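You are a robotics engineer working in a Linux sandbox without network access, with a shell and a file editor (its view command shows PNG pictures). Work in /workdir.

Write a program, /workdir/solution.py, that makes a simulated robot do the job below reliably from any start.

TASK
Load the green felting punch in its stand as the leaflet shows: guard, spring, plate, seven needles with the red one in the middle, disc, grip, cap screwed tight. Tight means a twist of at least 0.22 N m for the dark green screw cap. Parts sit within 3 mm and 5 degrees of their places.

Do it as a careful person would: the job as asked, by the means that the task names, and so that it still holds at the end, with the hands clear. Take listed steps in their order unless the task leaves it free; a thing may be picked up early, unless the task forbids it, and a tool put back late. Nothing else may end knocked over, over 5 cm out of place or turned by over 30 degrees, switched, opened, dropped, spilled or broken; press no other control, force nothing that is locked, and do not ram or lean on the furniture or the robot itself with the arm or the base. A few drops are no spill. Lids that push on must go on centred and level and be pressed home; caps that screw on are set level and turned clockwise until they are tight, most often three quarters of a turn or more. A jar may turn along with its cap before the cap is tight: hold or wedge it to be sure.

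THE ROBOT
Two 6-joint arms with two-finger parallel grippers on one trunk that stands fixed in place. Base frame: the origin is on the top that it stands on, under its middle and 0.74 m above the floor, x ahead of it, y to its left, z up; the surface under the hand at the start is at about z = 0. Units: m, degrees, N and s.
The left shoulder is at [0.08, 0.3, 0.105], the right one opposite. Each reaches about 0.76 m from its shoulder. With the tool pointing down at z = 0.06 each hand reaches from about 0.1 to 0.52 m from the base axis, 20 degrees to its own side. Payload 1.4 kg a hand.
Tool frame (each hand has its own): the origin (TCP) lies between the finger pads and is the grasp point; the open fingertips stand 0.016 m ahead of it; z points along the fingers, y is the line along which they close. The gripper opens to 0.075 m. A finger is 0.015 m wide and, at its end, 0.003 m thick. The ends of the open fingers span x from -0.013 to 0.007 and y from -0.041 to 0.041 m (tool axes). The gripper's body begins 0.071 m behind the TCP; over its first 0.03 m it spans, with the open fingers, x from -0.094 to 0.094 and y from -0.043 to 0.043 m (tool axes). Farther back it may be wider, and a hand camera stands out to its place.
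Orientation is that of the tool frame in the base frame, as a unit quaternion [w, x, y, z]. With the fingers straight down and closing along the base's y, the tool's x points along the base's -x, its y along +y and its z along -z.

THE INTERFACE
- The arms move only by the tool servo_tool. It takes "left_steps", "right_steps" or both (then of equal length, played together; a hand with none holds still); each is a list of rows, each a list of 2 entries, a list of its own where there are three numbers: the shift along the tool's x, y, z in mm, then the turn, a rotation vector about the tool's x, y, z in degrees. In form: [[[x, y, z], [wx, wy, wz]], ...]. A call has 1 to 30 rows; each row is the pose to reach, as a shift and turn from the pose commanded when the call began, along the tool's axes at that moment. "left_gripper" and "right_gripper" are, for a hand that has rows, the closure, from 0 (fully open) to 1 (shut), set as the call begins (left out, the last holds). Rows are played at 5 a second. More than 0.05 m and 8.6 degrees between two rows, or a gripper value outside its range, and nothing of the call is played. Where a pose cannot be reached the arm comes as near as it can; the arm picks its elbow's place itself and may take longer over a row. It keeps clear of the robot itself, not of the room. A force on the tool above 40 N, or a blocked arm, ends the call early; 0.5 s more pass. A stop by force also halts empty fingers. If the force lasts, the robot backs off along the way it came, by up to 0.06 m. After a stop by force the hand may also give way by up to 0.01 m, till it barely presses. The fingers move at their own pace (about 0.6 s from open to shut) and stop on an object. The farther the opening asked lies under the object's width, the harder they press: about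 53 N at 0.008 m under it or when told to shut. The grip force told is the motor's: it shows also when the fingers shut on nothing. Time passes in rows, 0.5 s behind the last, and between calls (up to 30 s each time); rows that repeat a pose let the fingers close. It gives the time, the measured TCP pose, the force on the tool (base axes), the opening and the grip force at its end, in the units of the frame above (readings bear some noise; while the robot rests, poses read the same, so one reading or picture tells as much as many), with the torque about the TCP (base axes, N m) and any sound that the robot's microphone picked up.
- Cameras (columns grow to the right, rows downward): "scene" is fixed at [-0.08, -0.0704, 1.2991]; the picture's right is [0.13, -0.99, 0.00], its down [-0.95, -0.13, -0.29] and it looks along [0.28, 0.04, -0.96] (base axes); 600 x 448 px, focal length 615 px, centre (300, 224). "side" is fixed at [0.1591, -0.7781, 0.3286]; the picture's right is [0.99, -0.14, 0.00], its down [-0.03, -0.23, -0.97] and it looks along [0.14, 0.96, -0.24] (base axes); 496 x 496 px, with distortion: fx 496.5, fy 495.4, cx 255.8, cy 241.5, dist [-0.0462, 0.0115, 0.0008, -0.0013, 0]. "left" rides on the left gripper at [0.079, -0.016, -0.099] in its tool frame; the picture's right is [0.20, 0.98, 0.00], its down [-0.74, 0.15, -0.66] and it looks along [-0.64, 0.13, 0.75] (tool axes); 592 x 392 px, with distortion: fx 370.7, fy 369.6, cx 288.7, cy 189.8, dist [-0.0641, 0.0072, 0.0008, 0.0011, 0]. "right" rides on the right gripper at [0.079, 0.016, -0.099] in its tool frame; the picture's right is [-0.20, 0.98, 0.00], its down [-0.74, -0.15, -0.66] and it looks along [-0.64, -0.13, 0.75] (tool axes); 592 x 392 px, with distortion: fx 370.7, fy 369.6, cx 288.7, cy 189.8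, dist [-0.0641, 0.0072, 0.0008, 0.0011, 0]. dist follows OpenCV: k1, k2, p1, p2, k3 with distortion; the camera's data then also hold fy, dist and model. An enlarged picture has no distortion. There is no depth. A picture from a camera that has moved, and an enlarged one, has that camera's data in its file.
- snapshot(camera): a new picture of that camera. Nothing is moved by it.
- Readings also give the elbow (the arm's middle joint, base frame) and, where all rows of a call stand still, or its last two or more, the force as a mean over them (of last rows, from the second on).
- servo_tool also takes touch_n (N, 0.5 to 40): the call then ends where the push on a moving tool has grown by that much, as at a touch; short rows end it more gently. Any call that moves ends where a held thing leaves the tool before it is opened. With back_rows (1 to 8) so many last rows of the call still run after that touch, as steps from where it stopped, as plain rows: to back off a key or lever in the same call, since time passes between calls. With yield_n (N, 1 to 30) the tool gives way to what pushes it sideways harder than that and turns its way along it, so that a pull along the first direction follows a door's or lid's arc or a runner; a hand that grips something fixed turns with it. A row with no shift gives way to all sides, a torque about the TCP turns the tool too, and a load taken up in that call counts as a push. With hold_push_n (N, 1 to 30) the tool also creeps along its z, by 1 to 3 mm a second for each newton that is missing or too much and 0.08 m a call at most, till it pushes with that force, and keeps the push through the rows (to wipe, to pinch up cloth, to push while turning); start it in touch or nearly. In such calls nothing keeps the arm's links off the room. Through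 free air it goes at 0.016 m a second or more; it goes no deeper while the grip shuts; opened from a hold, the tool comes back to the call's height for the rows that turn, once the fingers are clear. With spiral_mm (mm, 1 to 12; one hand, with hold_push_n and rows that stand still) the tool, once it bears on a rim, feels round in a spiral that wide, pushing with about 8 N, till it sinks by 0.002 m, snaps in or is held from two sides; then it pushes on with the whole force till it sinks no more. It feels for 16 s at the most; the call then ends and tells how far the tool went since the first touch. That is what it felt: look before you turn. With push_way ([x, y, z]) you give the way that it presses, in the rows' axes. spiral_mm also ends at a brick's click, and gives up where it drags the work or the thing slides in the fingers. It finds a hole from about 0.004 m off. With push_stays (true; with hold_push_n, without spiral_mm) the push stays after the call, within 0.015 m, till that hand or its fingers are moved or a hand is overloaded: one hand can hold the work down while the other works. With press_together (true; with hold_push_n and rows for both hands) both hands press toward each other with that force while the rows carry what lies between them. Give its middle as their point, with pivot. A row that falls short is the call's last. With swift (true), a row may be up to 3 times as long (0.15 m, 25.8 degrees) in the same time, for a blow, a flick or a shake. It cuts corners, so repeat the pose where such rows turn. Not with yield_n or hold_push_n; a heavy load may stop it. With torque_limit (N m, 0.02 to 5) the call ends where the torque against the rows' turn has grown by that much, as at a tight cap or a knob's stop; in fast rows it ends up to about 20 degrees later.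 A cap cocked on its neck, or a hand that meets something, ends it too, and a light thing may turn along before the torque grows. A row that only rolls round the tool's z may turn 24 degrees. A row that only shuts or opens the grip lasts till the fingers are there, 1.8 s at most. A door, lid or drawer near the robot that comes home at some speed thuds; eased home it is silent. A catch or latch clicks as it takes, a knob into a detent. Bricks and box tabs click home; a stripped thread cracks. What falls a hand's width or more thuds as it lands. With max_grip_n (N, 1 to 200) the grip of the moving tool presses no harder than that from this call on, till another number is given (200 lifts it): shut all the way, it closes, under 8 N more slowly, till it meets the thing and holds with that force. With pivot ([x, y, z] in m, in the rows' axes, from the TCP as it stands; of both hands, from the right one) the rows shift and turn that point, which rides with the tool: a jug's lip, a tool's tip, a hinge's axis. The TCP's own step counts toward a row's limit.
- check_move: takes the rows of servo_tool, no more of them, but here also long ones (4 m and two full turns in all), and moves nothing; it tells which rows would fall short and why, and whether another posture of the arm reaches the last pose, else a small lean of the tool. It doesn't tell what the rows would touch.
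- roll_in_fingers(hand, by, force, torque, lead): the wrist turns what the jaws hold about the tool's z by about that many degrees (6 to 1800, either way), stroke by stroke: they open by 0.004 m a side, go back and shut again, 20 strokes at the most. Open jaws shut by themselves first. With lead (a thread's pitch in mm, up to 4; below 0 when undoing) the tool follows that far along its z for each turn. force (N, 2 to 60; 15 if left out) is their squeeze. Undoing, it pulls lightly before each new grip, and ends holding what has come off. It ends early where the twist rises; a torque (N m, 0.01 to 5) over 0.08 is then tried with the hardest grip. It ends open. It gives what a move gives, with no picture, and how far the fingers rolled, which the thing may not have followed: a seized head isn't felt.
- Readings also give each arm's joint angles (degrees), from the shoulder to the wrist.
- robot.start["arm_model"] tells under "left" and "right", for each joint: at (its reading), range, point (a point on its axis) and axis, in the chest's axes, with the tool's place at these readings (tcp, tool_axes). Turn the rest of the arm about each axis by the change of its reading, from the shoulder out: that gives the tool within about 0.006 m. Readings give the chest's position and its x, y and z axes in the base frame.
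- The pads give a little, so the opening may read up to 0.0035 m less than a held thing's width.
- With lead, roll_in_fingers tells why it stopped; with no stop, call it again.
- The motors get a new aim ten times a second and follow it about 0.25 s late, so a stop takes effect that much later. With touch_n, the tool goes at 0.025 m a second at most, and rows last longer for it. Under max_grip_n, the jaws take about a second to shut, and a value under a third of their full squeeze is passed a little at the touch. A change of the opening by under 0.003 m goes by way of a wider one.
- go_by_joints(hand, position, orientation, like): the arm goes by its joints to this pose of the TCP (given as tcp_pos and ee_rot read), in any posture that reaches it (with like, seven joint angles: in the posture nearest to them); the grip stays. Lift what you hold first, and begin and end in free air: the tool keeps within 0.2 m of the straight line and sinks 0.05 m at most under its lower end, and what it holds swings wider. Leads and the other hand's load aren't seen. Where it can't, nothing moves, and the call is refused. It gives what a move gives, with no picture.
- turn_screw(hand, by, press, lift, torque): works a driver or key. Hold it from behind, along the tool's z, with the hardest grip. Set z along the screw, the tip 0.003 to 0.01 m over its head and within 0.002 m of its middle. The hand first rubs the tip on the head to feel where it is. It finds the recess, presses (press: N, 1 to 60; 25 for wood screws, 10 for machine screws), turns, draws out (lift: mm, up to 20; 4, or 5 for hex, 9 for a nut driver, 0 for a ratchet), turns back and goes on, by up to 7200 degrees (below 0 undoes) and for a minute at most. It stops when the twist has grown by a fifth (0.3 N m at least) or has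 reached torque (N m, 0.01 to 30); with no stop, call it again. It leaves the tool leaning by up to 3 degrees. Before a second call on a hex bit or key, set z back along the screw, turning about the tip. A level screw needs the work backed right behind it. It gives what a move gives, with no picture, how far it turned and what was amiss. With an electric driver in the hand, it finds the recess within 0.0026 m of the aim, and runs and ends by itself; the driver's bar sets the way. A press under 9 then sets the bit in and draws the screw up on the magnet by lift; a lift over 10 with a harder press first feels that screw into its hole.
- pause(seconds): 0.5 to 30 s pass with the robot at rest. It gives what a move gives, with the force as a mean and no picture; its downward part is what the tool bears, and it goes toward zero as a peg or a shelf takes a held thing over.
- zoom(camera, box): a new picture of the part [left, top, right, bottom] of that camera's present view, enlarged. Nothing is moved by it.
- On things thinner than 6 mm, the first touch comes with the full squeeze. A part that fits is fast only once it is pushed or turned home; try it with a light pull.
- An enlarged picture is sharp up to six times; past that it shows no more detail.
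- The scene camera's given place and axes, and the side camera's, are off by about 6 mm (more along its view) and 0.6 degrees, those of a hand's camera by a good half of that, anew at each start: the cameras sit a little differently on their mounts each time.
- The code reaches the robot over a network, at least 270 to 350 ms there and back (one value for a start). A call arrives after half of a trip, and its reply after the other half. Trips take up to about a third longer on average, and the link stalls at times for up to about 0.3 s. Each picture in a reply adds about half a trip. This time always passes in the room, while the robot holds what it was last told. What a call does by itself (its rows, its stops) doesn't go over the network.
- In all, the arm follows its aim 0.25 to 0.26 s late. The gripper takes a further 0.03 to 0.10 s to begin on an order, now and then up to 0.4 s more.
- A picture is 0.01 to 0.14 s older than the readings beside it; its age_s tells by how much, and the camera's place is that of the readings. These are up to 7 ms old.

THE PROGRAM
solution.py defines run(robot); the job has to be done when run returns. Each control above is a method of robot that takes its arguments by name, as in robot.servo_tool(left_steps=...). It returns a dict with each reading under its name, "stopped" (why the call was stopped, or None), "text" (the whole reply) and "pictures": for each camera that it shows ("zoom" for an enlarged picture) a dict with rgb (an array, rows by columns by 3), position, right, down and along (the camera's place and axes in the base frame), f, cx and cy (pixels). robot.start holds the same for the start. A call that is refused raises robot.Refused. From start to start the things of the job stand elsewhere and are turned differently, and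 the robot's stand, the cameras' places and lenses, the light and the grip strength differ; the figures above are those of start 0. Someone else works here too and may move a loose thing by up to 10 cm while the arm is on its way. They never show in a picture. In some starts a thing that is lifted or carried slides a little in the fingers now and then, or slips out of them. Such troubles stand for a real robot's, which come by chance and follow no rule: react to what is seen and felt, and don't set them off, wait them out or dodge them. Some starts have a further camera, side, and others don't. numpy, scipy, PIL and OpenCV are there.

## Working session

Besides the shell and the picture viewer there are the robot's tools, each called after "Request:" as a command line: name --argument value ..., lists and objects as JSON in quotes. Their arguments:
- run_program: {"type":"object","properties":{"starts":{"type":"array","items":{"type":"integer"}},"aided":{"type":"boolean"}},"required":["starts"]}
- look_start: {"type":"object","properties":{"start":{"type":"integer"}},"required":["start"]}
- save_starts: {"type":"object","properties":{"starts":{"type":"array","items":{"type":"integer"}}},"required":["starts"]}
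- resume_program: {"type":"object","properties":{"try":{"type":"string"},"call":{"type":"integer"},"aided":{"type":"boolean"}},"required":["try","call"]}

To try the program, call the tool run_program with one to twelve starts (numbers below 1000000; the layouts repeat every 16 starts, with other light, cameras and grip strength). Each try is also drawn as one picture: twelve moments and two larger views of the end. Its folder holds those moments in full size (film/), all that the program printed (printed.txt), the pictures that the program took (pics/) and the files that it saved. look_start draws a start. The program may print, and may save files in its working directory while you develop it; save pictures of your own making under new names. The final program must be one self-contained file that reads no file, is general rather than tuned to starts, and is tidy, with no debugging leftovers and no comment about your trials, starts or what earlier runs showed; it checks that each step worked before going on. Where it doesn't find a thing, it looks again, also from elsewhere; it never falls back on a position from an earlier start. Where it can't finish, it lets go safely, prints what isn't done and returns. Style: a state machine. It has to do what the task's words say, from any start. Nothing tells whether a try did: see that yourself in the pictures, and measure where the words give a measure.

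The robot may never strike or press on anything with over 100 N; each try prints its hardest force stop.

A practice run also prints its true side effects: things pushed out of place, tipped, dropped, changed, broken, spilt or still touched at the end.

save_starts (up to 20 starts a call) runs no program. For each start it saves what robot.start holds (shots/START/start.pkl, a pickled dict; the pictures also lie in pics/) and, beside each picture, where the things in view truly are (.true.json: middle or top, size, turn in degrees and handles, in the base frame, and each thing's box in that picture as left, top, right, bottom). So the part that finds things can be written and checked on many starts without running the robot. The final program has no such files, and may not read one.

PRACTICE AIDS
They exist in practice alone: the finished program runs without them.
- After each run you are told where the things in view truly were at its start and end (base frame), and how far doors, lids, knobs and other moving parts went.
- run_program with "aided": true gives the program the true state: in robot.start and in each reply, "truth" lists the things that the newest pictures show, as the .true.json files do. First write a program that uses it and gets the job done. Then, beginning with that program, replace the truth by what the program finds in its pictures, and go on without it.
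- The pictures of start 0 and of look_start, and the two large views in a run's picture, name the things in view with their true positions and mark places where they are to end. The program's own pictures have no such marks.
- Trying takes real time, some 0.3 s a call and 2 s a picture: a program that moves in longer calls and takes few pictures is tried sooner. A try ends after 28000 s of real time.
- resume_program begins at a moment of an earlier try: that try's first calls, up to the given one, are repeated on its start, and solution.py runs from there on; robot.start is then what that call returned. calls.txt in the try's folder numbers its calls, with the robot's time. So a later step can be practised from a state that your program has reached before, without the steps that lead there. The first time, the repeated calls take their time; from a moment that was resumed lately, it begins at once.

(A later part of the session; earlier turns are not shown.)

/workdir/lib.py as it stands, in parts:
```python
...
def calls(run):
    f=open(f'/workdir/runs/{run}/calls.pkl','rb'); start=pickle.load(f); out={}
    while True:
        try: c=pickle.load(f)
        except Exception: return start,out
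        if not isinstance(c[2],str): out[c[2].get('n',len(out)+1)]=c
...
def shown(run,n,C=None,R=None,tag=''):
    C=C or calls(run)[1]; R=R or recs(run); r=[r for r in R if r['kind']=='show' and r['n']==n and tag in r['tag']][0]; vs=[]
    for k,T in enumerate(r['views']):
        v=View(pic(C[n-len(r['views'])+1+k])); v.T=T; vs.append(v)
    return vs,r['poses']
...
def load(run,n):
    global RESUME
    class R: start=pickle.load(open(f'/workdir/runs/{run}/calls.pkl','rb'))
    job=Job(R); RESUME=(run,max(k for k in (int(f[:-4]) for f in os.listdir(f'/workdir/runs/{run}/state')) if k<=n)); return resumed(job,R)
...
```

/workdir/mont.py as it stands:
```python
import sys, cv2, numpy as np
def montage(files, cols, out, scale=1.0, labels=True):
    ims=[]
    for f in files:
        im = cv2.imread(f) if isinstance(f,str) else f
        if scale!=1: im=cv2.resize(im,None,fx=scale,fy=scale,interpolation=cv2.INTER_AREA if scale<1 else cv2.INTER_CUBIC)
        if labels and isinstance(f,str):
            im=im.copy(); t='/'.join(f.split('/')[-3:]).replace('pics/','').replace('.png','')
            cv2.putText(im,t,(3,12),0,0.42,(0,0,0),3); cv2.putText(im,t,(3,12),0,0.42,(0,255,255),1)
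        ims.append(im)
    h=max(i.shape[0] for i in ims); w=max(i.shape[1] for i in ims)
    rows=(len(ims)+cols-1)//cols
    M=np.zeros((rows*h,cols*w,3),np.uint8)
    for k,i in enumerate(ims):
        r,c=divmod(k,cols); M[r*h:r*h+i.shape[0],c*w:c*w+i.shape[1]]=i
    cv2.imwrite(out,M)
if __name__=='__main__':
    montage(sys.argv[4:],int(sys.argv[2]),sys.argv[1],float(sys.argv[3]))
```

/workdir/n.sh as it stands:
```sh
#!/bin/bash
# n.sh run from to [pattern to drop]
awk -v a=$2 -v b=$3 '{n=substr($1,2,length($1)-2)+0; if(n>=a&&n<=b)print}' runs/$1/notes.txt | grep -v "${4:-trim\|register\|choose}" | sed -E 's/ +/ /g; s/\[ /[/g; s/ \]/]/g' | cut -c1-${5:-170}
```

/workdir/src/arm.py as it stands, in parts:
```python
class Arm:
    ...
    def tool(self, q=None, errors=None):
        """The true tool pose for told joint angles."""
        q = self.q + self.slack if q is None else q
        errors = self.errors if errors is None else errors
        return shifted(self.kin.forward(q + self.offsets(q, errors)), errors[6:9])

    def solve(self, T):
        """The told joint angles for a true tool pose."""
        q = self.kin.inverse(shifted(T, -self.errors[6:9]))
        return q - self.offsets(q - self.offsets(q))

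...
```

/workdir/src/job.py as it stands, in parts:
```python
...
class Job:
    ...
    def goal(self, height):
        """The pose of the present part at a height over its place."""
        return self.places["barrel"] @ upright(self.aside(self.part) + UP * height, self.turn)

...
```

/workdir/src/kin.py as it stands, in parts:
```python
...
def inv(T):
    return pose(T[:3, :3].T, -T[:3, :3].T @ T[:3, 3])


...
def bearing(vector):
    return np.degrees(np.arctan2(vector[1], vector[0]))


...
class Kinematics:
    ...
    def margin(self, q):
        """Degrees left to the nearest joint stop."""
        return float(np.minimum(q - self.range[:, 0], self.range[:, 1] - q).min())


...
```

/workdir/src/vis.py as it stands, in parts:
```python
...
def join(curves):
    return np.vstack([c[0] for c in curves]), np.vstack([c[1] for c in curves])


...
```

```bash
cd /workdir && python3 mont.py v/m.png 3 0.8 runs/017_start44/dbg/0347_rack.jpg runs/017_start44/dbg/0347_see_needle.jpg runs/017_start44/dbg/0353_rack.jpg runs/017_start50/dbg/0215_rack.jpg runs/017_start50/dbg/0215_see_needle.jpg runs/017_start50/dbg/0220_rack.jpg; cat lib.py; grep -h "after lift" runs/017_*/notes.txt | cut -c1-70 | column -c 200
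```

```text
import pickle,sys,glob,os,json,time
exec(compile(''.join(open(f'/workdir/src/{n}.py').read() for n in ('kin','vis','shapes','arm','scene','job','dev') if os.path.exists(f'/workdir/src/{n}.py')),'/workdir/solution.py','exec'))
from mont import montage
DEV['dir']='/workdir/v/dbg'; DEV['log']=sys.stdout
def calls(run):
    f=open(f'/workdir/runs/{run}/calls.pkl','rb'); start=pickle.load(f); out={}
    while True:
        try: c=pickle.load(f)
        except Exception: return start,out
        if not isinstance(c[2],str): out[c[2].get('n',len(out)+1)]=c
def pic(c):
    p=list(c[2]['pictures'].values())[0]; return dict(p,rgb=cv2.imdecode(p['rgb'],1))
def recs(run): return pickle.load(open(f'/workdir/runs/{run}/records.pkl','rb'))
def overlay(view,items,scale=1,others=()):
    im=cv2.resize(view.rgb[:,:,::-1],None,fx=scale,fy=scale,interpolation=cv2.INTER_CUBIC)
    for k,(sh,T) in enumerate(items):
        p,t=visible_outline(view,sh,T,others)
        for u in (view.project(apply(T,p))+.5)*scale-.5: cv2.circle(im,tuple(np.round(u*16).astype(int)),12,(255,0,255),-1,cv2.LINE_AA,4)
    return np.ascontiguousarray(im[::-1,::-1]) if view.T[2,1]>0 else im
import inspect
def tune(make,samples,keys=None,its=10,tilt=3,spin=.01,shift=5,reach0=4):
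    d={k:p.default for k,p in inspect.signature(make).parameters.items()}; ks=keys or list(d)
    for it in range(its):
        sh=make(**d); shs=[make(**{**d,k:d[k]+.001}) for k in ks]; A=np.eye(len(ks))*2.; b=np.zeros(len(ks)); sup=[]
        reach=reach0 if it<3 else 2 if it<6 else 1
        for x in samples:
            v,T,oth=x
            if shift>.01: T,_=fit([v],sh,T,oth,spin=spin,tilt=tilt,shift=shift,reaches=(reach/5,)); x[1]=T
            eye=apply(inv(T),v.eye); p,t=visible_outline(v,sh,T,oth)
            if len(p)<5: continue
            uv,nn=in_picture(v,T,p,t); o,c=nearest_edges(v,uv,nn,reach); w=c/(1+(o/(.7*reach))**2)**2; sup.append(np.mean(c*(abs(o)<1)))
            Jp=edge_jacobian(v,apply(T,p),nn,apply(T,[0,0,sh.high])); Jd=[]
            for s2 in shs:
                p2=s2.outline(eye)[0]; p2=p2[cdist(p,p2).argmin(1)]; Jd.append(np.clip(((v.project(apply(T,p2))-uv)*nn).sum(1)/.001,-30,30))
            Jd=np.array(Jd).T; P=np.diag(1/np.r_[[shift]*3,np.radians([tilt]*3)]**2)
            Hpp=Jp.T@(Jp*w[:,None])+P; Hpd=Jp.T@(Jd*w[:,None]); gp=Jp.T@(w*o)
            A+=Jd.T@(Jd*w[:,None])-Hpd.T@np.linalg.solve(Hpp,Hpd); b+=Jd.T@(w*o)-Hpd.T@np.linalg.solve(Hpp,gp)
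        for k,s in zip(ks,np.linalg.solve(A,b)): d[k]+=s
    print({k:round(float(x),2) for k,x in d.items()},len(samples),np.round(np.percentile(sup,[10,50,90]),2)); return make(**d)
def plot(series,size=(330,300),title='',lim=None,lines=False):
    im=np.full((size[1],size[0],3),255,np.uint8); al=np.vstack([s for s in series if len(s)] or [np.zeros((1,2))])
    lo,hi=(al.min(0),al.max(0)) if lim is None else np.array(lim,float); sp=np.maximum(hi-lo,1e-3); lo=lo-.08*sp; sp=sp*1.14
    f=lambda p:(int((p[0]-lo[0])/sp[0]*size[0]),int(size[1]-(p[1]-lo[1])/sp[1]*size[1]))
    for ax in (0,1):
        st=min([m*10.**e for m in (1,2,5) for e in range(-3,4)],key=lambda s:abs(np.log(sp[ax]/s/7)))
        for v in np.arange(np.ceil(lo[ax]/st),(lo[ax]+sp[ax])/st)*st:
            a,b=lo.copy(),lo+sp; a[ax]=b[ax]=v; cv2.line(im,f(a),f(b),(150,)*3 if abs(v)<1e-9 else (225,)*3); cv2.putText(im,f'{v:g}',(f(a)[0]+1,f(a)[1]-2),0,.33,(0,0,0))
    C=[(200,60,0),(0,0,220),(0,150,0),(200,0,200),(0,160,220),(0,0,0)]
    for k,s in enumerate(series):
        for p in s: cv2.circle(im,f(p),2,C[k%6],-1)
        if lines and len(s): cv2.polylines(im,[np.array([f(p) for p in s])],False,C[k%6])
    cv2.putText(im,title,(40,14),0,.45,(0,0,0)); cv2.rectangle(im,(0,0),(size[0]-1,size[1]-1),(0,0,0)); return im
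def shown(run,n,C=None,R=None,tag=''):
    C=C or calls(run)[1]; R=R or recs(run); r=[r for r in R if r['kind']=='show' and r['n']==n and tag in r['tag']][0]; vs=[]
    for k,T in enumerate(r['views']):
        v=View(pic(C[n-len(r['views'])+1+k])); v.T=T; vs.append(v)
    return vs,r['poses']
def vws(x):
    vs=[View(p) for p in x['pics']]
    for v,T in zip(vs,x['T']): v.T=T
    return vs
def tru(x,name): return next((t for t in x['truth'] or [] if t['name']==NAMES[name]),{})
def load(run,n):
    global RESUME
    class R: start=pickle.load(open(f'/workdir/runs/{run}/calls.pkl','rb'))
    job=Job(R); RESUME=(run,max(k for k in (int(f[:-4]) for f in os.listdir(f'/workdir/runs/{run}/state')) if k<=n)); return resumed(job,R)
def true_xy(s):
    tr={t['name']:t for k in (s%16,s%16+16) for f in glob.glob(f'/workdir/shots/{k}/pics/*.true.json') for t in json.load(open(f))['things']}
    p={k:np.array(tr[v]['centre'][:2])*1000 for k,v in NAMES.items() if v in tr}; p.setdefault('barrel',np.array([265,19.] if s%16==1 else [215,-30.])); return pbash: column: command not found
```

View /workdir/v/m.png

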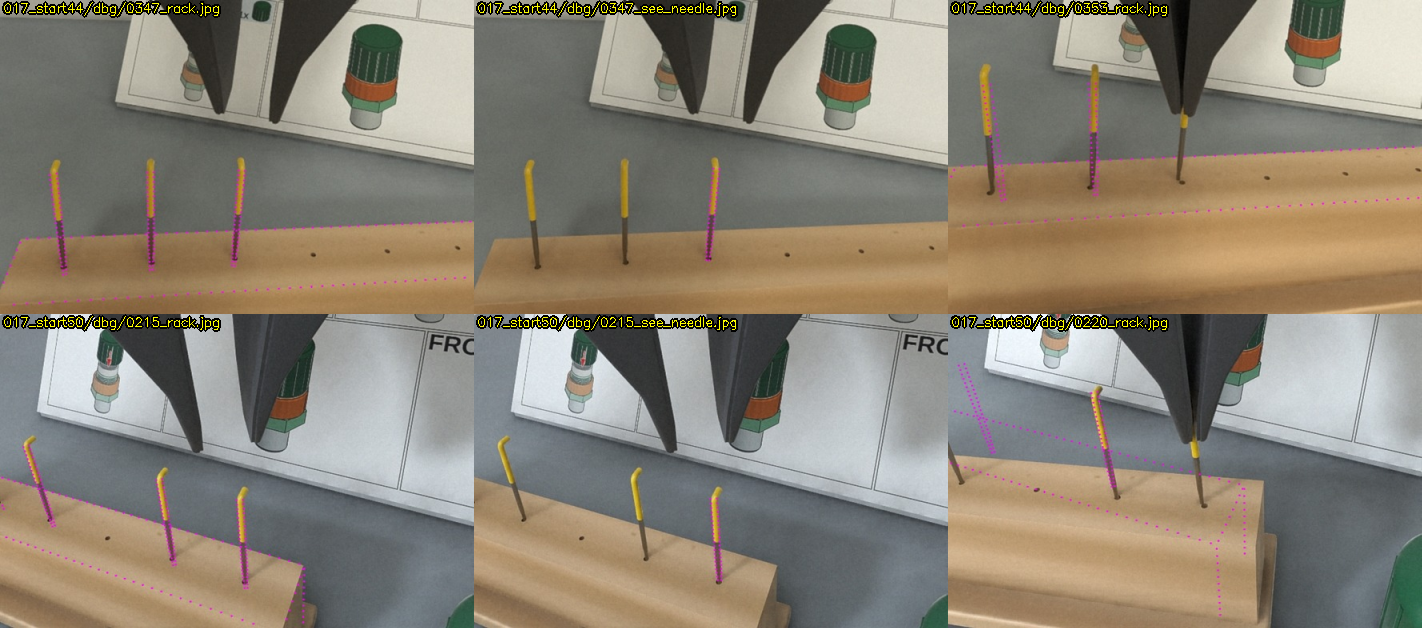

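```bash
cd /workdir && cat > tt.py <<'E'
from lib import *
run,a,b=sys.argv[1],int(sys.argv[2]),int(sys.argv[3]); pats=sys.argv[4:]
st,C=calls(run)
for n in range(a,b+1):
    if n not in C: continue
    name,k,r=C[n]; side='left' if 'left_steps' in k or k.get('hand')=='left' or k.get('camera')=='left' else 'right'
    s=f"{n} {name} {side} t{r.get('time')} "
    if side+'_tcp_pos' in r: s+=f"{np.array(r[side+'_tcp_pos'])*1000} F{r[side+'_wrist_force']} w{r[side+'_gripper_width']*1000:.1f} "
    ts=[t for t in r.get('truth') or [] if any(p in t['name'] for p in pats)]
    print(s,' | '.join(f"{t['name'].split()[0]} {np.round(np.array(t['centre'])*1000)} y{t.get('yaw')} t{t.get('tilt')}" for t in ts))
E
python3 tt.py 017_start44 346 356 rack yellow | cut -c1-260; python3 tt.py 017_start50 212 223 rack yellow| cut -c1-260;  grep -h "after lift" runs/017_*/notes.txt | sed -E 's/.*lift//; s/ +/ /g' | tr '\n' ';'
```

```text
346 check_move left tNone  yellow [273. -77.  62.] y-55.0 t2 | yellow [272. -86.  63.] y-60.0 t1 | yellow [331. 238.  47.] y-1.0 t1 | yellow [331. 208.  47.] y-1.0 t1 | yellow [330. 178.  47.] y-1.0 t1 | yellow [265. -72.  62.] y-61.0 t2 | beech [327. 147.  23
347 zoom left tNone  yellow [331. 238.  47.] y-1.0 t1 | yellow [331. 208.  47.] y-1.0 t1 | yellow [330. 178.  47.] y-1.0 t1 | yellow [265. -72.  62.] y-61.0 t2 | beech [327. 147.  23.] y-91.0 t0
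348 servo_tool left t488.3 [324.4 178.5 110.2] F[-0.6, -1.5, 2.7] w13.8  yellow [331. 238.  47.] y-1.0 t1 | yellow [331. 208.  47.] y-1.0 t1 | yellow [330. 178.  47.] y-1.0 t1 | yellow [265. -72.  62.] y-61.0 t2 | beech [327. 147.  23.] y-91.0 t0
349 servo_tool left t491.0 [324.5 178.5  92.5] F[-0.8, -0.1, 3.7] w13.8  yellow [331. 238.  47.] y-1.0 t1 | yellow [331. 208.  47.] y-1.0 t1 | yellow [330. 178.  47.] y-1.0 t1 | yellow [265. -72.  62.] y-61.0 t2 | beech [327. 147.  23.] y-91.0 t0
350 servo_tool left t492.3 [323.7 178.9  91.8] F[-1.2, -0.2, -1.1] w13.8  yellow [331. 238.  47.] y-1.0 t1 | yellow [331. 208.  47.] y-1.0 t1 | yellow [330. 178.  47.] y-1.0 t1 | yellow [265. -72.  62.] y-61.0 t2 | beech [327. 147.  23.] y-91.0 t0
351 servo_tool left t493.5 [323.7 178.8  91.8] F[-1.3, 1.5, -1.0] w1.0  yellow [331. 237.  48.] y-1.0 t1 | yellow [330. 207.  48.] y-1.0 t1 | yellow [331. 177.  48.] y-19.0 t1 | yellow [265. -72.  62.] y-61.0 t2 | beech [327. 147.  23.] y-91.0 t0
352 servo_tool left t496.4 [317.4 181.5 109.4] F[0.8, 0.7, -6.0] w1.0  yellow [322. 240.  66.] y1.0 t4 | yellow [322. 210.  65.] y1.0 t4 | yellow [323. 181.  64.] y-20.0 t2 | yellow [265. -72.  62.] y-61.0 t2 | beech [320. 151.  39.] y-89.0 t2
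353 zoom left tNone  yellow [321. 240.  66.] y1.0 t4 | yellow [322. 210.  65.] y1.0 t4 | yellow [323. 181.  64.] y-20.0 t2 | yellow [265. -72.  62.] y-61.0 t2 | beech [320. 151.  39.] y-89.0 t2
354 servo_tool left t500.4 [315.8 182.3  92.3] F[0.5, -1.1, 10.7] w1.0  yellow [321. 239.  48.] y0.0 t3 | yellow [321. 209.  48.] y0.0 t3 | yellow [322. 180.  48.] y-22.0 t1 | yellow [265. -72.  62.] y-61.0 t2 | beech [318. 150.  24.] y-90.0 t2
355 servo_tool left t501.6 [314.9 182.6  87.4] F[-1.1, -0.1, -3.2] w10.0  yellow [320. 239.  47.] y0.0 t2 | yellow [320. 210.  47.] y1.0 t2 | yellow [322. 181.  48.] y-5.0 t0 | yellow [265. -72.  62.] y-61.0 t2 | beech [318. 150.  23.] y-90.0 t0
356 servo_tool left t504.1 [316.5 181.7 123.5] F[0.1, 0.4, -3.0] w10.0  yellow [320. 239.  47.] y0.0 t2 | yellow [320. 210.  47.] y1.0 t2 | yellow [321. 182.  48.] y59.0 t0 | yellow [265. -72.  62.] y-61.0 t2 | beech [318. 150.  23.] y-90.0 t0
212 servo_tool right t305.9 [345.2  36.1 128.2] F[-5.9, -5.2, -2.4] w14.4  yellow [347.  57.  47.] y9.0 t1 | yellow [352.  28.  47.] y9.0 t1 | beech [336. 116.  23.] y-81.0 t0
213 go_by_joints right t307.0 [345.1  36.3 128.7] F[0.4, 1.1, -0.3] w14.4  yellow [347.  57.  47.] y9.0 t1 | yellow [352.  28.  47.] y9.0 t1 | beech [336. 116.  23.] y-81.0 t0
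214 check_move right tNone  yellow [347.  57.  47.] y9.0 t1 | yellow [352.  28.  47.] y9.0 t1 | beech [336. 116.  23.] y-81.0 t0
215 zoom right tNone  yellow [347.  57.  47.] y9.0 t1 | yellow [352.  28.  47.] y9.0 t1 | yellow [338. 117.  47.] y9.0 t1 | beech [336. 116.  23.] y-81.0 t0
216 servo_tool right t310.1 [342.9  31.6 113.3] F[4.7, 6.7, 2.8] w14.4  yellow [347.  57.  47.] y9.0 t1 | yellow [352.  28.  47.] y9.0 t1 | yellow [338. 117.  47.] y9.0 t1 | beech [336. 116.  23.] y-81.0 t0
217 servo_tool right t312.7 [342.3  32.3  96.3] F[-1.1, -0.7, 2.6] w14.4  yellow [347.  57.  47.] y9.0 t1 | yellow [352.  28.  47.] y9.0 t1 | yellow [338. 117.  47.] y9.0 t1 | beech [336. 116.  23.] y-81.0 t0
218 servo_tool right t313.9 [342.3  32.6  96.2] F[-0.6, 0.3, -0.4] w1.2  yellow [346.  56.  48.] y9.0 t1 | yellow [351.  28.  48.] y41.0 t4 | yellow [337. 116.  48.] y9.0 t1 | beech [335. 115.  23.] y-81.0 t0
219 servo_tool right t316.8 [338.6  27.6 112.3] F[-4.6, -6.6, -5.4] w1.2  yellow [338.  49.  63.] y18.0 t4 | yellow [347.  21.  65.] y40.0 t3 | yellow [320. 106.  61.] y18.0 t4 | beech [317. 103.  37.] y-72.0 t3
220 zoom right tNone  yellow [337.  48.  63.] y19.0 t4 | yellow [347.  21.  65.] y40.0 t3 | yellow [317. 105.  61.] y19.0 t4 | beech [315. 103.  37.] y-71.0 t3
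221 servo_tool right t320.7 [337.3  25.   95.4] F[2.6, 3.6, 10.3] w0.9  yellow [332.  46.  48.] y25.0 t3 | yellow [345.  20.  49.] y41.0 t2 | yellow [307. 100.  48.] y25.0 t3 | beech [304.  98.  24.] y-65.0 t2
222 servo_tool right t322.0 [337.3  25.3  91. ] F[0.1, -0.9, -0.3] w9.9  yellow [331.  44.  48.] y26.0 t1 | yellow [344.  20.  48.] y57.0 t4 | yellow [306.  99.  48.] y26.0 t1 | beech [305.  98.  23.] y-65.0 t0
223 servo_tool right t324.4 [337.2  26.9 125.4] F[-5.3, -7.2, -3.6] w9.9  yellow [331.  44.  48.] y26.0 t1 | yellow [343.  20.  48.] y113.0 t4 | yellow [306.  99.  48.] y26.0 t1 | beech [305.  98.  23.] y-65.0 t0
 [-0.1 -0.11 0.18] 1.0; [-1.81 1.11 1.73] 0.8; [-0.4 0.06 0.43] 1.0; [-0.29 0.07 0.78] 1.0; [-2.72 1.15 13.26] 1.0; [ 0.08 -0.66 0.22] 1.1; [-1.49 0.11 1. ] 0.6; [-0.87 -0.21 1.91] 1.1; [-0.38 -0.16 0.71] 1.1; [ 0.46 0.17 -0.56] 1.1; [-0.43 -0.19 1.06] 0.8; [0.01 0.08 0.08] 0.8; [-0.2 -0.53 0.15] 1.1; [-0.04 0.41 -2.73] 0.8; [-1.4 -2.65 2.73] 0.8; [0.37 0.83 0.58] 1.2; [-0.68 1.09 2.85] 0.9; [ 3.27 -5.12 -3.51] 0.8; [0.62 0.3 0.37] 0.9; [ 0.6 -0.89 -0.08] 1.1; [0.52 0.08 0.31] 1.1; [ 0.1 -0.17 0.39] 0.9; [-0.05 -0.31 0.43] 0.9; [-1.41 -0.28 1.27] 0.9; [-0.68 -0.38 1.13] 0.9; [-0.11 -0.32 0.44] 0.9; [-0.29 -0.55 0.45] 1.2; [ 0.2 -0.37 0.68] 1.2; [0.59 0.81 0.12] 1.2; [0.64 0.32 0.33] 1.1; [ 0.23 1.07 -1.08] 1.1; [ 0.37 0.27 -0.73] 1.1; [ 0.37 0.14 -0.12] 1.1; [ 0.54 -0.13 -0.67] 1.1; [ 0.64 0.26 -0.75] 1.1; [-3.88 -0.28 4.03] 1.1;
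```

```bash
cd /workdir && ./n.sh 017_start46 100 130 trim; echo; ./n.sh 017_start47 262 286 trim; echo;  ./n.sh 017_start49 205 225 trim; ls runs/017_start46/dbg | tail -2; ls runs/017_start47/dbg | tail -2;  ls runs/017_start49/dbg | tail -2
```

```text
[100] register right [-0.05 -0.13 -0.12] 0.79
[101] register left [0.02 0.03 0.02] 0.82
[101] measure guard foot [0.09 -0.49 62.02] tilt [-0.23 0.35] change [0.03 0.05 -0.07] [0.82 0.83] 13.6 TRUE [0. -1.] t1 z[0.062, 0.097]
[102] lowered [0.11 -0.46 48.49] [-0.6 1. 3.2]
[104] STATE check guard t 144.0
[105] register right [0.21 0.33 -0.62] 0.79
[106] register left [0.29 0.08 -0.09] 0.79
[106] hypotheses [0.08 0.1 0.1 0.12 0.11 0.11 0.1 0.1 0.09 0.1 0.11 0.1 0.09 0.12 0.13 0.13 0.15 0.2 0.21 0.19 0.08 0.09 0.9]
[106] placed guard [-0.05 0.3 20.19] 0.25 0.25 TRUE [0. -1.] t0 z[0.02, 0.055]
[106] STATE choose spring t 144.0
[106] STATE pick spring t 144.0
[106] grasp plan spring 0.12 left (-60, 20, 0)
[112] seen spring [-2.32 -4.13 -0.95] 0.72 0.62
[114] at grasp [-0.55 -0.15 0.01] [-0.01 -0.11 0.21]
[115] gripped 32.2
[116] STATE carry spring t 162.1
[116] place room 15.0
[126] STATE insert spring t 175.2
[127] register left [1.49 -0.39 1.05] 0.76
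[128] register right [-0.7 2.65 1.12] 0.86
[128] measure spring foot [3.02 -2.66 114.21] tilt [-0.5 -0.42] change [0.99 -1.14 0.63] [0.55 0.62] 32.2 TRUE [3. -3.] t1 z[0.114, 0.139]
[128] TROUBLE insert a pose is beyond the left arm's reach
[128] STATE recover spring t 175.2
[128] real 230.76 cpu 19.39

[262] register left [-0.2 0.06 -0.15] 0.61
[262] paint [0.54 0.48] []
[262] placed needle 1 [0. 0. 23.] 0.0 0.0 TRUE [0. 3.] t2 z[0.023, 0.102]
[262] STATE choose needle 2 t 352.3
[262] STATE draw needle 2 t 352.3
[262] grasp plan needle 2 3.34 right (50, 25, 0)
[268] rack right [-0.77 -1.59 3.02] 0.63 0.0 0.67
[268] needle 1 [0.1 -0.22 70.49] 1.0 0.68
[270] at grasp [0.05 -0.33 -0.47] [0.09 0.29 0.05]
[271] gripped 0.8
[273] rack right [-2.39 -4.31 5.74] 0.41 0.0 0.69
[273] after lift [-1.4 -2.65 2.73] 0.8
[273] STATE draw_out needle 2 t 367.6
[274] STATE carry needle 2 t 371.8
[274] place room 15.0
[283] STATE insert needle 2 t 381.4
[284] register right [16.46 13.32 -25.52] 0.45
[285] register left [-0.02 -0.41 0.06] 0.72
[285] measure needle 2 foot [25.46 20.84 90.4] tilt [-4.5 -3.94] change [8.72 7.1 -4.98] [0.6 0.21] 0.8 TRUE [0. 3.] t2 z[0.12, 0.199]
[285] TROUBLE insert the needle 2 is not seen in the hand
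[285] STATE recover needle 2 t 381.4
[285] real 522.05 cpu 31.88

[205] register left [-0.07 -0.25 -0.31] 0.81
[206] register right [0.53 -0.31 -0.84] 0.84
[206] measure red needle foot [-0.82 0.24 120.88] tilt [1.38 -2.49] change [-1.59 2.37 0.24] [0.54 0.79] 1.1 TRUE [0. -2.] t2 z[0.121, 0.2]
[208] register left [-0.33 -0.03 -0.22] 0.84
[209] register right [0.02 0.09 -0.03] 0.86
[209] measure red needle foot [-0.27 0.49 103.51] tilt [0.43 0.14] change [0.05 -0.09 -0.25] [0.61 0.79] 1.1 TRUE [0. 0.] t1 z[0.104, 0.183]
[210] lowered [-0.3 0.53 91.68] [4.4 -4.8 3.9]
[211] register left [0.15 -0.21 0.29] 0.8
[212] register right [-0.13 -0.25 0.34] 0.82
[212] measure red needle foot [-0.48 0.29 91.98] tilt [0.88 0.18] change [-0.34 -0.03 0.] [0.62 0.8] 1.1 TRUE [0. 0.] t0 z[0.092, 0.171]
[213] lowered [-0.67 0.57 69.33] [4.5 -4.9 2.7]
[214] register left [0.5 -0.93 0.24] 0.69
[215] register right [0.42 -0.42 -0.1] 0.64
[215] measure red needle foot [-0.55 -0.46 69.83] tilt [1.04 0.59] change [-0.39 -0.11 0.26] [0.64 0.76] 1.1 TRUE [0. 0.] t0 z[0.07, 0.149]
[217] STATE check red needle t 316.6
[218] register left [-0.02 0.39 0.27] 0.8
[219] register right [-0.04 0.12 -0.2] 0.66
[219] paint [0.46 0.42] [38 39 40 41 42 43 44 45 46 47 48 49 50 51]
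[219] placed red needle [0. 0. 74.] 0.0 0.0 TRUE [1. -1.] t2 z[0.023, 0.102]
[219] STATE retake red needle t 316.6
[223] at grasp [0.77 0.16 1.16] [0.17 0.37 0.02]
[224] gripped 0.0
[224] TROUBLE retake the jaws have not got hold of the red needle
[224] STATE recover red needle t 325.5
[224] real 458.15 cpu 28.78
0112_see_spring.jpg
0128_measure_spring.jpg
0273_rack.jpg
0285_measure_needle_2.jpg
0215_measure_red_needle.jpg
0219_placed_red_needle.jpg
```

```bash
cd /workdir && sed -n 496,520p src/job.py; cat src/vis.py | sed -n 1,367p | grep -v '^\s*$' | sed -n 150,330p
```

```text
    def barrel_views(self, low, high, others=()):
        """Both hands' views of the punch between two heights; the arms' errors are set right by it."""
        barrel, stack, views = self.places["barrel"], self.stack(), []
        others = [*others, *((Jaws(each.opening), each.tool()) for each in self.rig.arms)]
        for arm in (self.arm, self.rig.other(self.arm)):
            view = self.rig.look(arm, apply(barrel, [0, 0, (low + high) / 2]), max((high - low) / 2 + 8, 46 if "disc" in self.fitted else 38))
            T, support = find(view, stack, barrel, others, tilt=0.1, spin=0.1, span=8, depths=(0,))
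            if support > 0.4 and self.part and self.part.shape in (NEEDLE, DISC):
                T = fit([view], PLATE, T @ self.fitted["plate"], [*others, (BARREL, T)], tilt=0.1, spin=5.0, reaches=(0.7, 0.35, 0.15))[0]
                if arm is self.arm:
                    self.fitted["plate"] = upright(UP * PARTS["plate"].seat, bearing((inv(barrel) @ T)[:2, 0]))
                T = T @ inv(self.fitted["plate"])
            shift = apply(barrel, [0, 0, 95]) - apply(T, [0, 0, 95])
            note("  register", arm.side, shift, support)  #dev
            if support < min(0.24 + 0.025 * np.linalg.norm(shift), 0.4):
                show("lost", [view], [(stack, T)], others)  #dev
                raise Trouble(f"the {arm.side} camera does not find the barrel")
            arm.errors[6:9] += shift
            view.T = shifted(view.T, shift)
            views.append(view)
        return views

    def measure(self):
        """See where the held part is. Returns its pose."""
        arm, part, shape = self.arm, self.part, self.part.shape
    def outline(self, eye):
        outlines = [(T, *shape.outline(apply(back, eye))) for shape, T, back in self.members]
        points, tangents = join([(apply(T, points), tangents @ T[:3, :3].T) for T, points, tangents, _ in outlines])
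        return points, tangents, np.concatenate([sharp for *_, sharp in outlines])
SIGHT = np.r_[np.arange(1.0, 6.0, 0.5), np.arange(6.0, 30.0, 1.0), np.arange(30.0, 110.0, 2.0)]
def visible_outline(view, shape, T, others=()):
    """The points and tangents of a shape's outline (own frame) that a view shows."""
    eye = apply(inv(T), view.eye)
    points, tangents, sharp = shape.outline(eye)
    sight = points[:, None] + unit(eye - points)[:, None] * SIGHT[:, None]
    hidden = shape.contains(sight) & (sharp[:, None] | (SIGHT >= 6))
    for other, place in others:
        hidden |= other.contains(apply(inv(place) @ T, sight))
    seen = ~hidden.any(1) & view.shows(view.project(apply(T, points)))
    return points[seen], tangents[seen]
def in_picture(view, T, points, tangents):
    """Pixels and unit normals of outline points."""
    pixels = view.project(apply(T, points))
    along = view.project(apply(T, points + 0.05 * tangents)) - pixels
    return pixels, unit(along[:, ::-1] * [1, -1] + 1e-12)
def moved(T, step, about):
    """A pose shifted by step[:3] and turned by step[3:] about a point."""
    R = rot(step[3:])
    return pose(R @ T[:3, :3], R @ (T[:3, 3] - about) + about + step[:3])
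def nearest_edges(view, pixels, normals, reach):
    """Offset along each normal to the likeliest edge, and how clear that edge is (0 to 1)."""
    offsets = np.arange(-np.ceil(2 * reach) - 2, np.ceil(2 * reach) + 2.1, 0.5)
    across = normals[:, None, ::-1] * [1, -1]
    grid = pixels[:, None] + normals[:, None] * offsets[:, None]
    strip = [view.sample(grid + across * k) for k in (-2.0, 0.0, 2.0)]
    profile = sum(strip) / 3
    slope = np.sqrt(((profile[:, 2:] - profile[:, :-2]) ** 2).mean(2))
    sideways = np.sqrt(((strip[2] - strip[0])[:, 2:-2] ** 2).mean(2)) / 4
    before, peak, after = slope[:, :-2], slope[:, 1:-1], slope[:, 2:]
    place = offsets[2:-2] + np.clip(0.25 * (before - after) / (before - 2 * peak + after - 1e-6), -0.25, 0.25)
    clear = peak**2 / (peak**2 + 6 * sideways**2 + 1.5) * ((peak >= before) & (peak > after))
    best = np.argmax(clear * peak**0.4 * np.exp(-0.5 * (place / reach) ** 2), 1)
    rows = np.arange(len(pixels))
    return place[rows, best], clear[rows, best]
def fit(views, shape, T, others=(), shift=20.0, tilt=10.0, spin=0.01, reaches=(1.3, 0.7, 0.35, 0.15), prior=None):
    """Lay a shape's outline on the edges in the views.
    shift (mm), tilt and spin (degrees) say how far the pose may stray from the prior,
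    and reaches (mm) how far edges are sought in each round.
    Returns the pose and, for each view, the share of the outline that lies on an edge.
    """
    prior = T if prior is None else prior
    middle = [0, 0, (shape.low + shape.high) / 2]
    stiffness = 1 / np.r_[np.broadcast_to(shift, 3), np.radians([tilt, tilt, spin])] ** 2
    support = [0.0] * len(views)
    for reach in reaches:
        outlines = [visible_outline(view, shape, T, others) for view in views]
        for _ in range(3):
            about, frame = apply(T, middle), np.eye(6)
            frame[3:, 3:] = T[:3, :3]
            stray = np.r_[about - apply(prior, middle), rotvec(T[:3, :3] @ prior[:3, :3].T)]
            H = frame @ np.diag(stiffness) @ frame.T
            g = -H @ stray
            for k, (view, (points, tangents)) in enumerate(zip(views, outlines)):
                if len(points) < 12:
                    support[k] = 0.0
                    continue
                pixels, normals = in_picture(view, T, points, tangents)
                width = max(reach * view.pixels_per_mm(about), 0.6 + reach)
                offsets, clear = nearest_edges(view, pixels, normals, width)
                J = edge_jacobian(view, apply(T, points), normals, about)
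                weights = clear / (1 + (offsets / (0.9 * width)) ** 2) ** 2
                H += J.T @ (J * weights[:, None])
                g += J.T @ (weights * offsets)
                support[k] = float(np.mean(clear * (np.abs(offsets) < 1.0)))
            T = moved(T, np.linalg.solve(H, g), about)
    return T, support
def edge_jacobian(view, points, normals, about):
    p = (points - view.eye) @ view.T[:3, :3]
    slope = np.c_[normals, -(normals * p[:, :2]).sum(1) / p[:, 2]] * (view.f / p[:, 2:]) @ view.T[:3, :3].T
    return np.c_[slope, np.cross(points - about, slope)]
def doubled(normals):
    return np.c_[normals[:, 0] ** 2 - normals[:, 1] ** 2, 2 * normals[:, 0] * normals[:, 1]].astype(np.float32)
def slide(field, pixels, normals, span):
    """Match of an outline with an edge field for every shift of up to span pixels."""
    padded = cv2.copyMakeBorder(field, span, span, span, span, cv2.BORDER_CONSTANT, value=0)
    cells = np.clip(np.round(pixels).astype(int), 0, np.array(field.shape[1::-1]) - 1)
    low, high = cells.min(0), cells.max(0)
    template = np.zeros((*(high - low + 1)[::-1], 2), np.float32)
    np.add.at(template, (cells[:, 1] - low[1], cells[:, 0] - low[0]), doubled(normals))
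    window = padded[low[1]:high[1] + 2 * span + 1, low[0]:high[0] + 2 * span + 1]
    return cv2.matchTemplate(window, template, cv2.TM_CCORR) / len(pixels)
def search(view, shape, T, others=(), span=20.0, depths=(-8, -4, 0, 4, 8), tilts=(0,), spins=(0,), keep=3):
    """The likeliest poses near T, by sliding the outline over the picture (span and depths in mm)."""
    about = apply(T, [0, 0, shape.high])
    shrink = min(1.0, 2.0 / view.pixels_per_mm(about))
    field = edge_field(cv2.resize(view.smooth, None, fx=shrink, fy=shrink, interpolation=cv2.INTER_AREA), 0.7)
    cells = int(span * view.pixels_per_mm(about) * shrink) + 1
    ray = unit(about - view.eye)
    level = unit(np.cross(ray, T[:3, 2]) + 1e-9)
    found = []
    for nod, roll, spin in itertools.product(tilts, tilts, spins):
        turned = moved(T, np.r_[0, 0, 0, np.radians(level * nod + ray * roll + T[:3, 2] * spin)], about)
        points, tangents = visible_outline(view, shape, turned, others)
        if len(points) < 12:
            continue
        for depth in depths:
            trial = moved(turned, np.r_[ray * depth, 0, 0, 0], about)
            pixels, normals = in_picture(view, trial, points, tangents)
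            _, score, _, at = cv2.minMaxLoc(slide(field, (pixels + 0.5) * shrink - 0.5, normals, cells))
            new_ray = view.rays(view.project(about) + (np.array(at) - cells) / shrink)
            found.append((score, moved(trial, np.r_[0, 0, 0, np.cross(ray, new_ray)], view.eye)))
    return [trial for _, trial in sorted(found, key=lambda item: -item[0])[:keep]]
def find(view, shape, T, others=(), shift=20.0, tilt=10.0, spin=0.01, **where):
    """Search for a shape near T and fit it. Returns its pose and support."""
    fits = [fit([view], shape, trial, others, shift, tilt, spin, prior=pose(T[:3, :3], trial[:3, 3]))
            for trial in search(view, shape, T, others, **where)]
    best, support = max(fits, key=lambda item: item[1][0], default=(T, [0.0]))
    return best, support[0]
def best_match(views, shape, trials, others=()):
    """The trial pose whose outline lies best on the edges in the views."""
    scores = np.zeros(len(trials))
    for view in views:
        field = edge_field(view.smooth, 1.2)
        points, tangents = visible_outline(view, shape, trials[len(trials) // 2], others)
        for k, trial in enumerate(trials if len(points) else ()):
            pixels, normals = in_picture(view, trial, points, tangents)
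            scores[k] += (view.sample(pixels, field) * doubled(normals)).sum() / len(points)
    return trials[np.argmax(scores)]
def find_in_pair(views, shape, T, others=(), tilt=10.0, spin=0.01, **where):
    """Find a shape near T in the first view, then along that line of sight in the second, and fit it to both."""
    fits = [(T, [0.0, 0.0])]
    for trial in search(views[0], shape, T, others, depths=(0,), **where):
        trial = fit(views[:1], shape, trial, others, tilt=tilt, spin=spin)[0]
        ray = unit(apply(trial, [0, 0, shape.high / 2]) - views[0].eye)
        trial = best_match(views[1:], shape, [shifted(trial, ray * d) for d in np.arange(-7, 7.1, 0.25)], others)
        fits.append(fit(views, shape, trial, others, tilt=tilt, spin=spin, reaches=(0.7, 0.35, 0.15)))
    return max(fits, key=lambda item: sum(item[1]))
def warmth(rgb):
    """Near 0.6 on red or yellow paint, near 0 on steel."""
    return (rgb[..., 0] - rgb[..., 2]) / (rgb[..., 0] + rgb[..., 2] + 20)
```

```bash
cd /workdir && python3 mont.py v/m.png 1 1 runs/017_start47/dbg/0285_measure_needle_2.jpg runs/017_start49/dbg/0219_placed_red_needle.jpg runs/017_start46/dbg/0128_measure_spring.jpg; cat > t.py <<'E'
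from lib import *
j=load('017_start46',128); a=j.arm; print(a.q,a.kin.margin(a.q),a.kin.__dict__.keys())
q=a.solve(j.goal(96.5)@inv(j.held)); print(q,a.kin.margin(q), j.turn, bearing((a.tool()@j.held)[:2,0]), bearing(j.goal(0)[:2,0]))
j0=load('017_start46',126); print(bearing((j0.arm.tool()@j0.held)[:2,0]))
E
python3 t.py
```

```text
Traceback (most recent call last):
  File "/workdir/t.py", line 2, in <module>
    j=load('017_start46',128); a=j.arm; print(a.q,a.kin.margin(a.q),a.kin.__dict__.keys())
  File "/workdir/lib.py", line 66, in load
    job=Job(R); RESUME=(run,max(k for k in (int(f[:-4]) for f in os.listdir(f'/workdir/runs/{run}/state')) if k<=n)); return resumed(job,R)
                                                                                                                             ~~~~~~~^^^^^^^
  File "/workdir/solution.py", line 1938, in resumed
    d = pickle.load(open(f'/workdir/runs/{RESUME[0]}/state/{RESUME[1]}.pkl', 'rb')); job.__dict__.update(d['job']); DEV['n'] = d['n']
EOFError: Ran out of input
```

View /workdir/v/m.png

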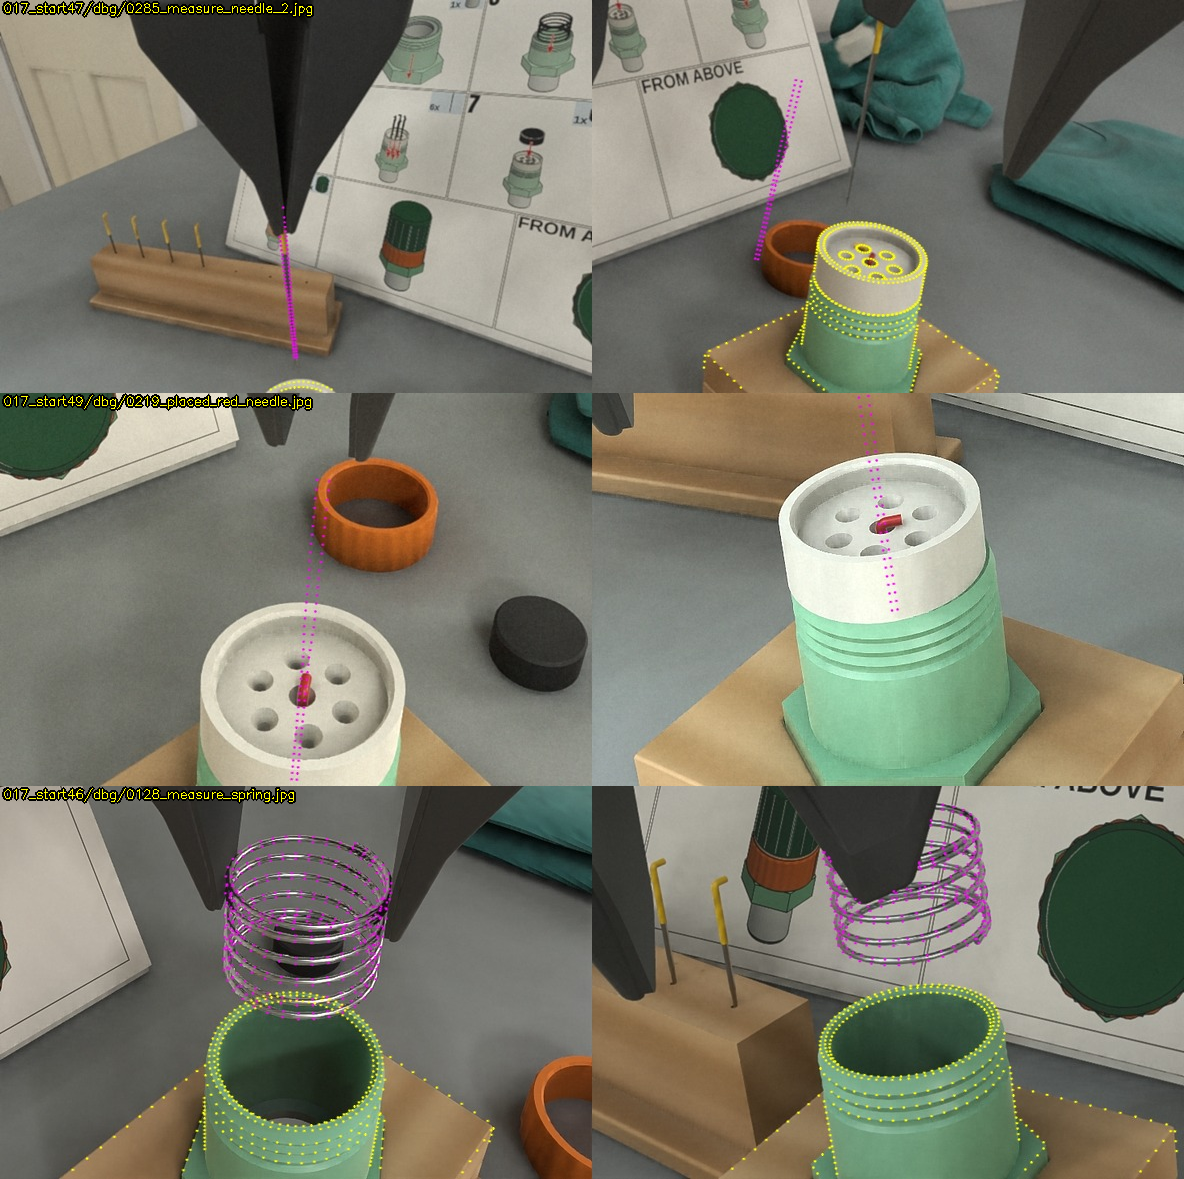

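```bash
cd /workdir && find runs/017* -name '*.pkl' -size 0 -delete; cat > t.py <<'E'
from lib import *
j=load('017_start46',126); a=j.arm; print(a.q,a.kin.margin(a.q),a.kin.__dict__.keys())
vs,P=shown('017_start46',128)
print(j.turn, bearing((a.tool()@j.held)[:2,0]), bearing(j.goal(0)[:2,0]),bearing(P[0][:2,0]))
q=a.solve(j.goal(96.5)@inv(j.held)); print(q,a.kin.margin(q))
E
python3 t.py; ./n.sh 017_start48 170 190 trim | grep -v register; ./n.sh 017_start52 140 150;  ./n.sh 017_start56 155 170;  ./n.sh 017_start58 135 170 xxx 400;  ./n.sh 017_start59 550 570 xxx
```

```text
[59.76 29.48 62.43 71.78 89.46 -0.6 ] 16.216871345525135 dict_keys(['range', 'zero', 'points', 'axes', 'tool', 'base'])
188.1047558379632 -172.19089520062948 -172.29321071119844 -88.89439476078286
[59.77 27.9  68.6  66.86 89.35 -0.67] 21.137544924607027
[171] measure plate foot [-0.42 0.27 94.36] tilt [0.01 -0.51] change [-0.01 0.02 0.] [0.81 0.61] 37.4 TRUE [-1. 1.] t1 z[0.094, 0.12]
[172] lowered [-0.68 0.74 83.71] [3.3 -5. 1.]
[174] measure plate foot [-0.66 0.72 83.31] tilt [-0.24 -0.14] change [0.02 0.01 0.01] [0.81 0.78] 37.4 TRUE [-1. 0.] t1 z[0.083, 0.109]
[176] STATE check plate t 245.2
[178] hypotheses [0.19 0.15 0.17 0.14 0.2 0.99]
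[178] placed plate [-0.28 0.81 79.92] 0.42 0.75 TRUE [-1. 0.] t0 z[0.08, 0.105]
[178] STATE choose red needle t 245.2
[178] STATE read_rack red needle t 245.2
[186] rack left [3.81 1.67 -2.74] 0.14 0.0 0.84
[186] slot 0 0.69 235.42 199.61 53.98 [0.07 0.16 70.75]
[186] slot 1 0.66 238.47 207.62 69.25 [0.05 0.18 70.75]
[186] slot 2 0.66 230.77 77.42 64.86 [0. 0.01 71.]
[186] slot 3 0.0 245.78 226.69 96.42 [-0.01 0.1 70.]
[186] slot 4 0.0 248.83 237.58 109.82 [-0. -0. 70.]
[186] slot 5 0.7 250.11 227.64 81.3 [0.03 -0.08 71.25]
[186] slot 6 0.69 245.62 201.56 64.14 [0.08 -0.15 71.]
[186] STATE draw red needle t 259.7
[186] grasp plan red needle 1.24 left (-40, 25, 0)
[141] STATE check spring t 203.6
[143] hypotheses [0.17 0.19 0.17 0.18 0.18 0.19 0.18 0.21 0.2 0.27 0.32 0.23 0.27 0.29 0.31 0.31 0.69]
[143] placed spring [-0.81 -0.06 55.22] 2.66 174.97 TRUE [0. 2.] t0 z[0.055, 0.079]
[143] STATE pick plate t 203.6
[143] grasp plan plate 1.71 left (-20, 20, 0)
[149] seen plate [3.35 -7.43 24.52] 0.16 0.1
[149] TROUBLE pick the plate is not where it was
[149] STATE recover plate t 212.5
[149] real 303.94 cpu 24.66
[156] STATE check spring t 222.7
[158] hypotheses [0.12 0.14 0.15 0.15 0.12 0.17 0.17 0.15 0.2 0.23 0.22 0.21 0.24 0.23 0.25 0.31 0.6]
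[158] placed spring [0.9 0.29 54.48] 2.35 112.56 TRUE [0. 1.] t0 z[0.055, 0.079]
[158] STATE pick plate t 222.7
[158] grasp plan plate 7.87 right (110, 35, 0)
[167] seen plate [21.89 6.22 6.89] 0.15 0.25
[167] TROUBLE pick the plate is not where it was
[167] STATE recover plate t 239.9
[167] real 325.44 cpu 25.89
[135] register left [0.11 -0.1 -0.74] 0.79
[136] register right [0.11 -0.19 -0.09] 0.7
[136] measure spring foot [0.25 -1.07 77.71] tilt [0.58 0.35] change [-0.13 0.11 0.2] [0.63 0.49] 31.4 TRUE [0. -1.] t1 z[0.077, 0.102]
[136] trim [-0.43 0.97 0. 0.39 -0.55 8.22] [0. 0. 0. 0.24 0. 0.1]
[138] register left [0.04 -0.09 0.45] 0.79
[139] register right [0.06 0.11 0.05] 0.67
[139] measure spring foot [-0.19 -0.3 77.63] tilt [0.64 0.35] change [0.02 -0.12 0.04] [0.64 0.45] 31.4 TRUE [0. 0.] t1 z[0.077, 0.102]
[141] STATE check spring t 219.1
[142] register left [0.24 0.28 0.69] 0.83
[143] register right [-0.26 -0.11 0.14] 0.75
[143] hypotheses [0.16 0.16 0.15 0.18 0.16 0.17 0.16 0.22 0.23 0.23 0.29 0.28 0.29 0.28 0.28 0.27 0.77]
[143] placed spring [-0.05 -0.6 54.62] 2.46 179.57 TRUE [0. 0.] t0 z[0.055, 0.079]
[143] STATE choose plate t 219.1
[143] STATE pick plate t 219.1
[143] grasp plan plate 2.14 left (30, 20, 0)
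[149] seen plate [-1.15 2.81 -3.65] 0.36 0.85
[150] STOP ["left hand out of reach, approached as far as the arm can: row 8 (row 8: the arm would meet the robot's body; short by 0.005 m and 0.0 degrees)"]
[151] TROUBLE pick the left arm was stopped: out of reach
[151] STATE recover plate t 234.7
[151] real 330.08 cpu 24.61
[552] grasp plan cap 5.9 left (-80, 30, 0)
[561] seen cap [-1.91 -3.11 2.28] 0.41 0.8
[562] trim [-2.14 -1.52 3.01 -0.48 0.04 -0.19] [0. -0.31 0. -0.2 0. 2.7]
[563] trim [-0.2 0.8 -1.28 0.59 -1.13 -2.43] [0. 0.17 0. 0.15 -1.02 -3.87]
[565] STOP ['left hand out of reach, approached as far as the arm can: row 11 (row 11: the arm would meet the other arm; short by 0.005 m and 0.0 degrees)']
[566] TROUBLE pick the fingers do not get down to the cap
[566] STATE recover cap t 787.6
[566] real 1030.62 cpu 55.43
```

```bash
cd /workdir && grep "found\|standing" runs/017_start56/notes.txt; python3 mont.py v/m.png 2 1 runs/017_start48/dbg/0186_rack.jpg runs/017_start56/dbg/0167_see_plate.jpg runs/017_start59/dbg/0561_see_cap.jpg runs/017_start58/dbg/0149_see_plate.jpg; ls runs/017_start59/film runs/017_start56/pics | head -40
```

```text
[21] found leaflet 1.0
[21] found barrel 0.8 [274. -89.   0.] next 0.14
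[22] standing [273.32 -88.24  -0.26] -4.21 0.4
[22] found rack 0.95
[23] standing [377.1  145.9    1.41] -20.84 0.58
[23] found grip 0.92 [ 401. -131.    0.] next 0.06
[23] found cap 0.85 [201. -28.   0.] next -0.01
[23] found plate 0.77 [185. 242.   0.] next 0.03
[23] found disc 0.78 [395. -13.   0.] next 0.14
[23] found guard 0.81 [ 165. -136.    0.] next 0.02
[23] found spring 0.6 [254.  90.   0.] next 0.07
runs/017_start56/pics:
000_left.json
000_left.png
000_right.json
000_right.png
000_scene.json
000_scene.png
000_side.json
000_side.png
001_zoom.json
001_zoom.png
006_zoom.json
006_zoom.png
018_zoom.json
018_zoom.png
019_zoom.json
019_zoom.png
020_zoom.json
020_zoom.png
021_zoom.json
021_zoom.png
022_zoom.json
022_zoom.png
023_zoom.json
023_zoom.png
024_zoom.json
024_zoom.png
025_zoom.json
025_zoom.png
027_zoom.json
027_zoom.png
032_zoom.json
032_zoom.png
037_zoom.json
037_zoom.png
042_zoom.json
042_zoom.png
047_zoom.json
047_zoom.png
052_zoom.json
```

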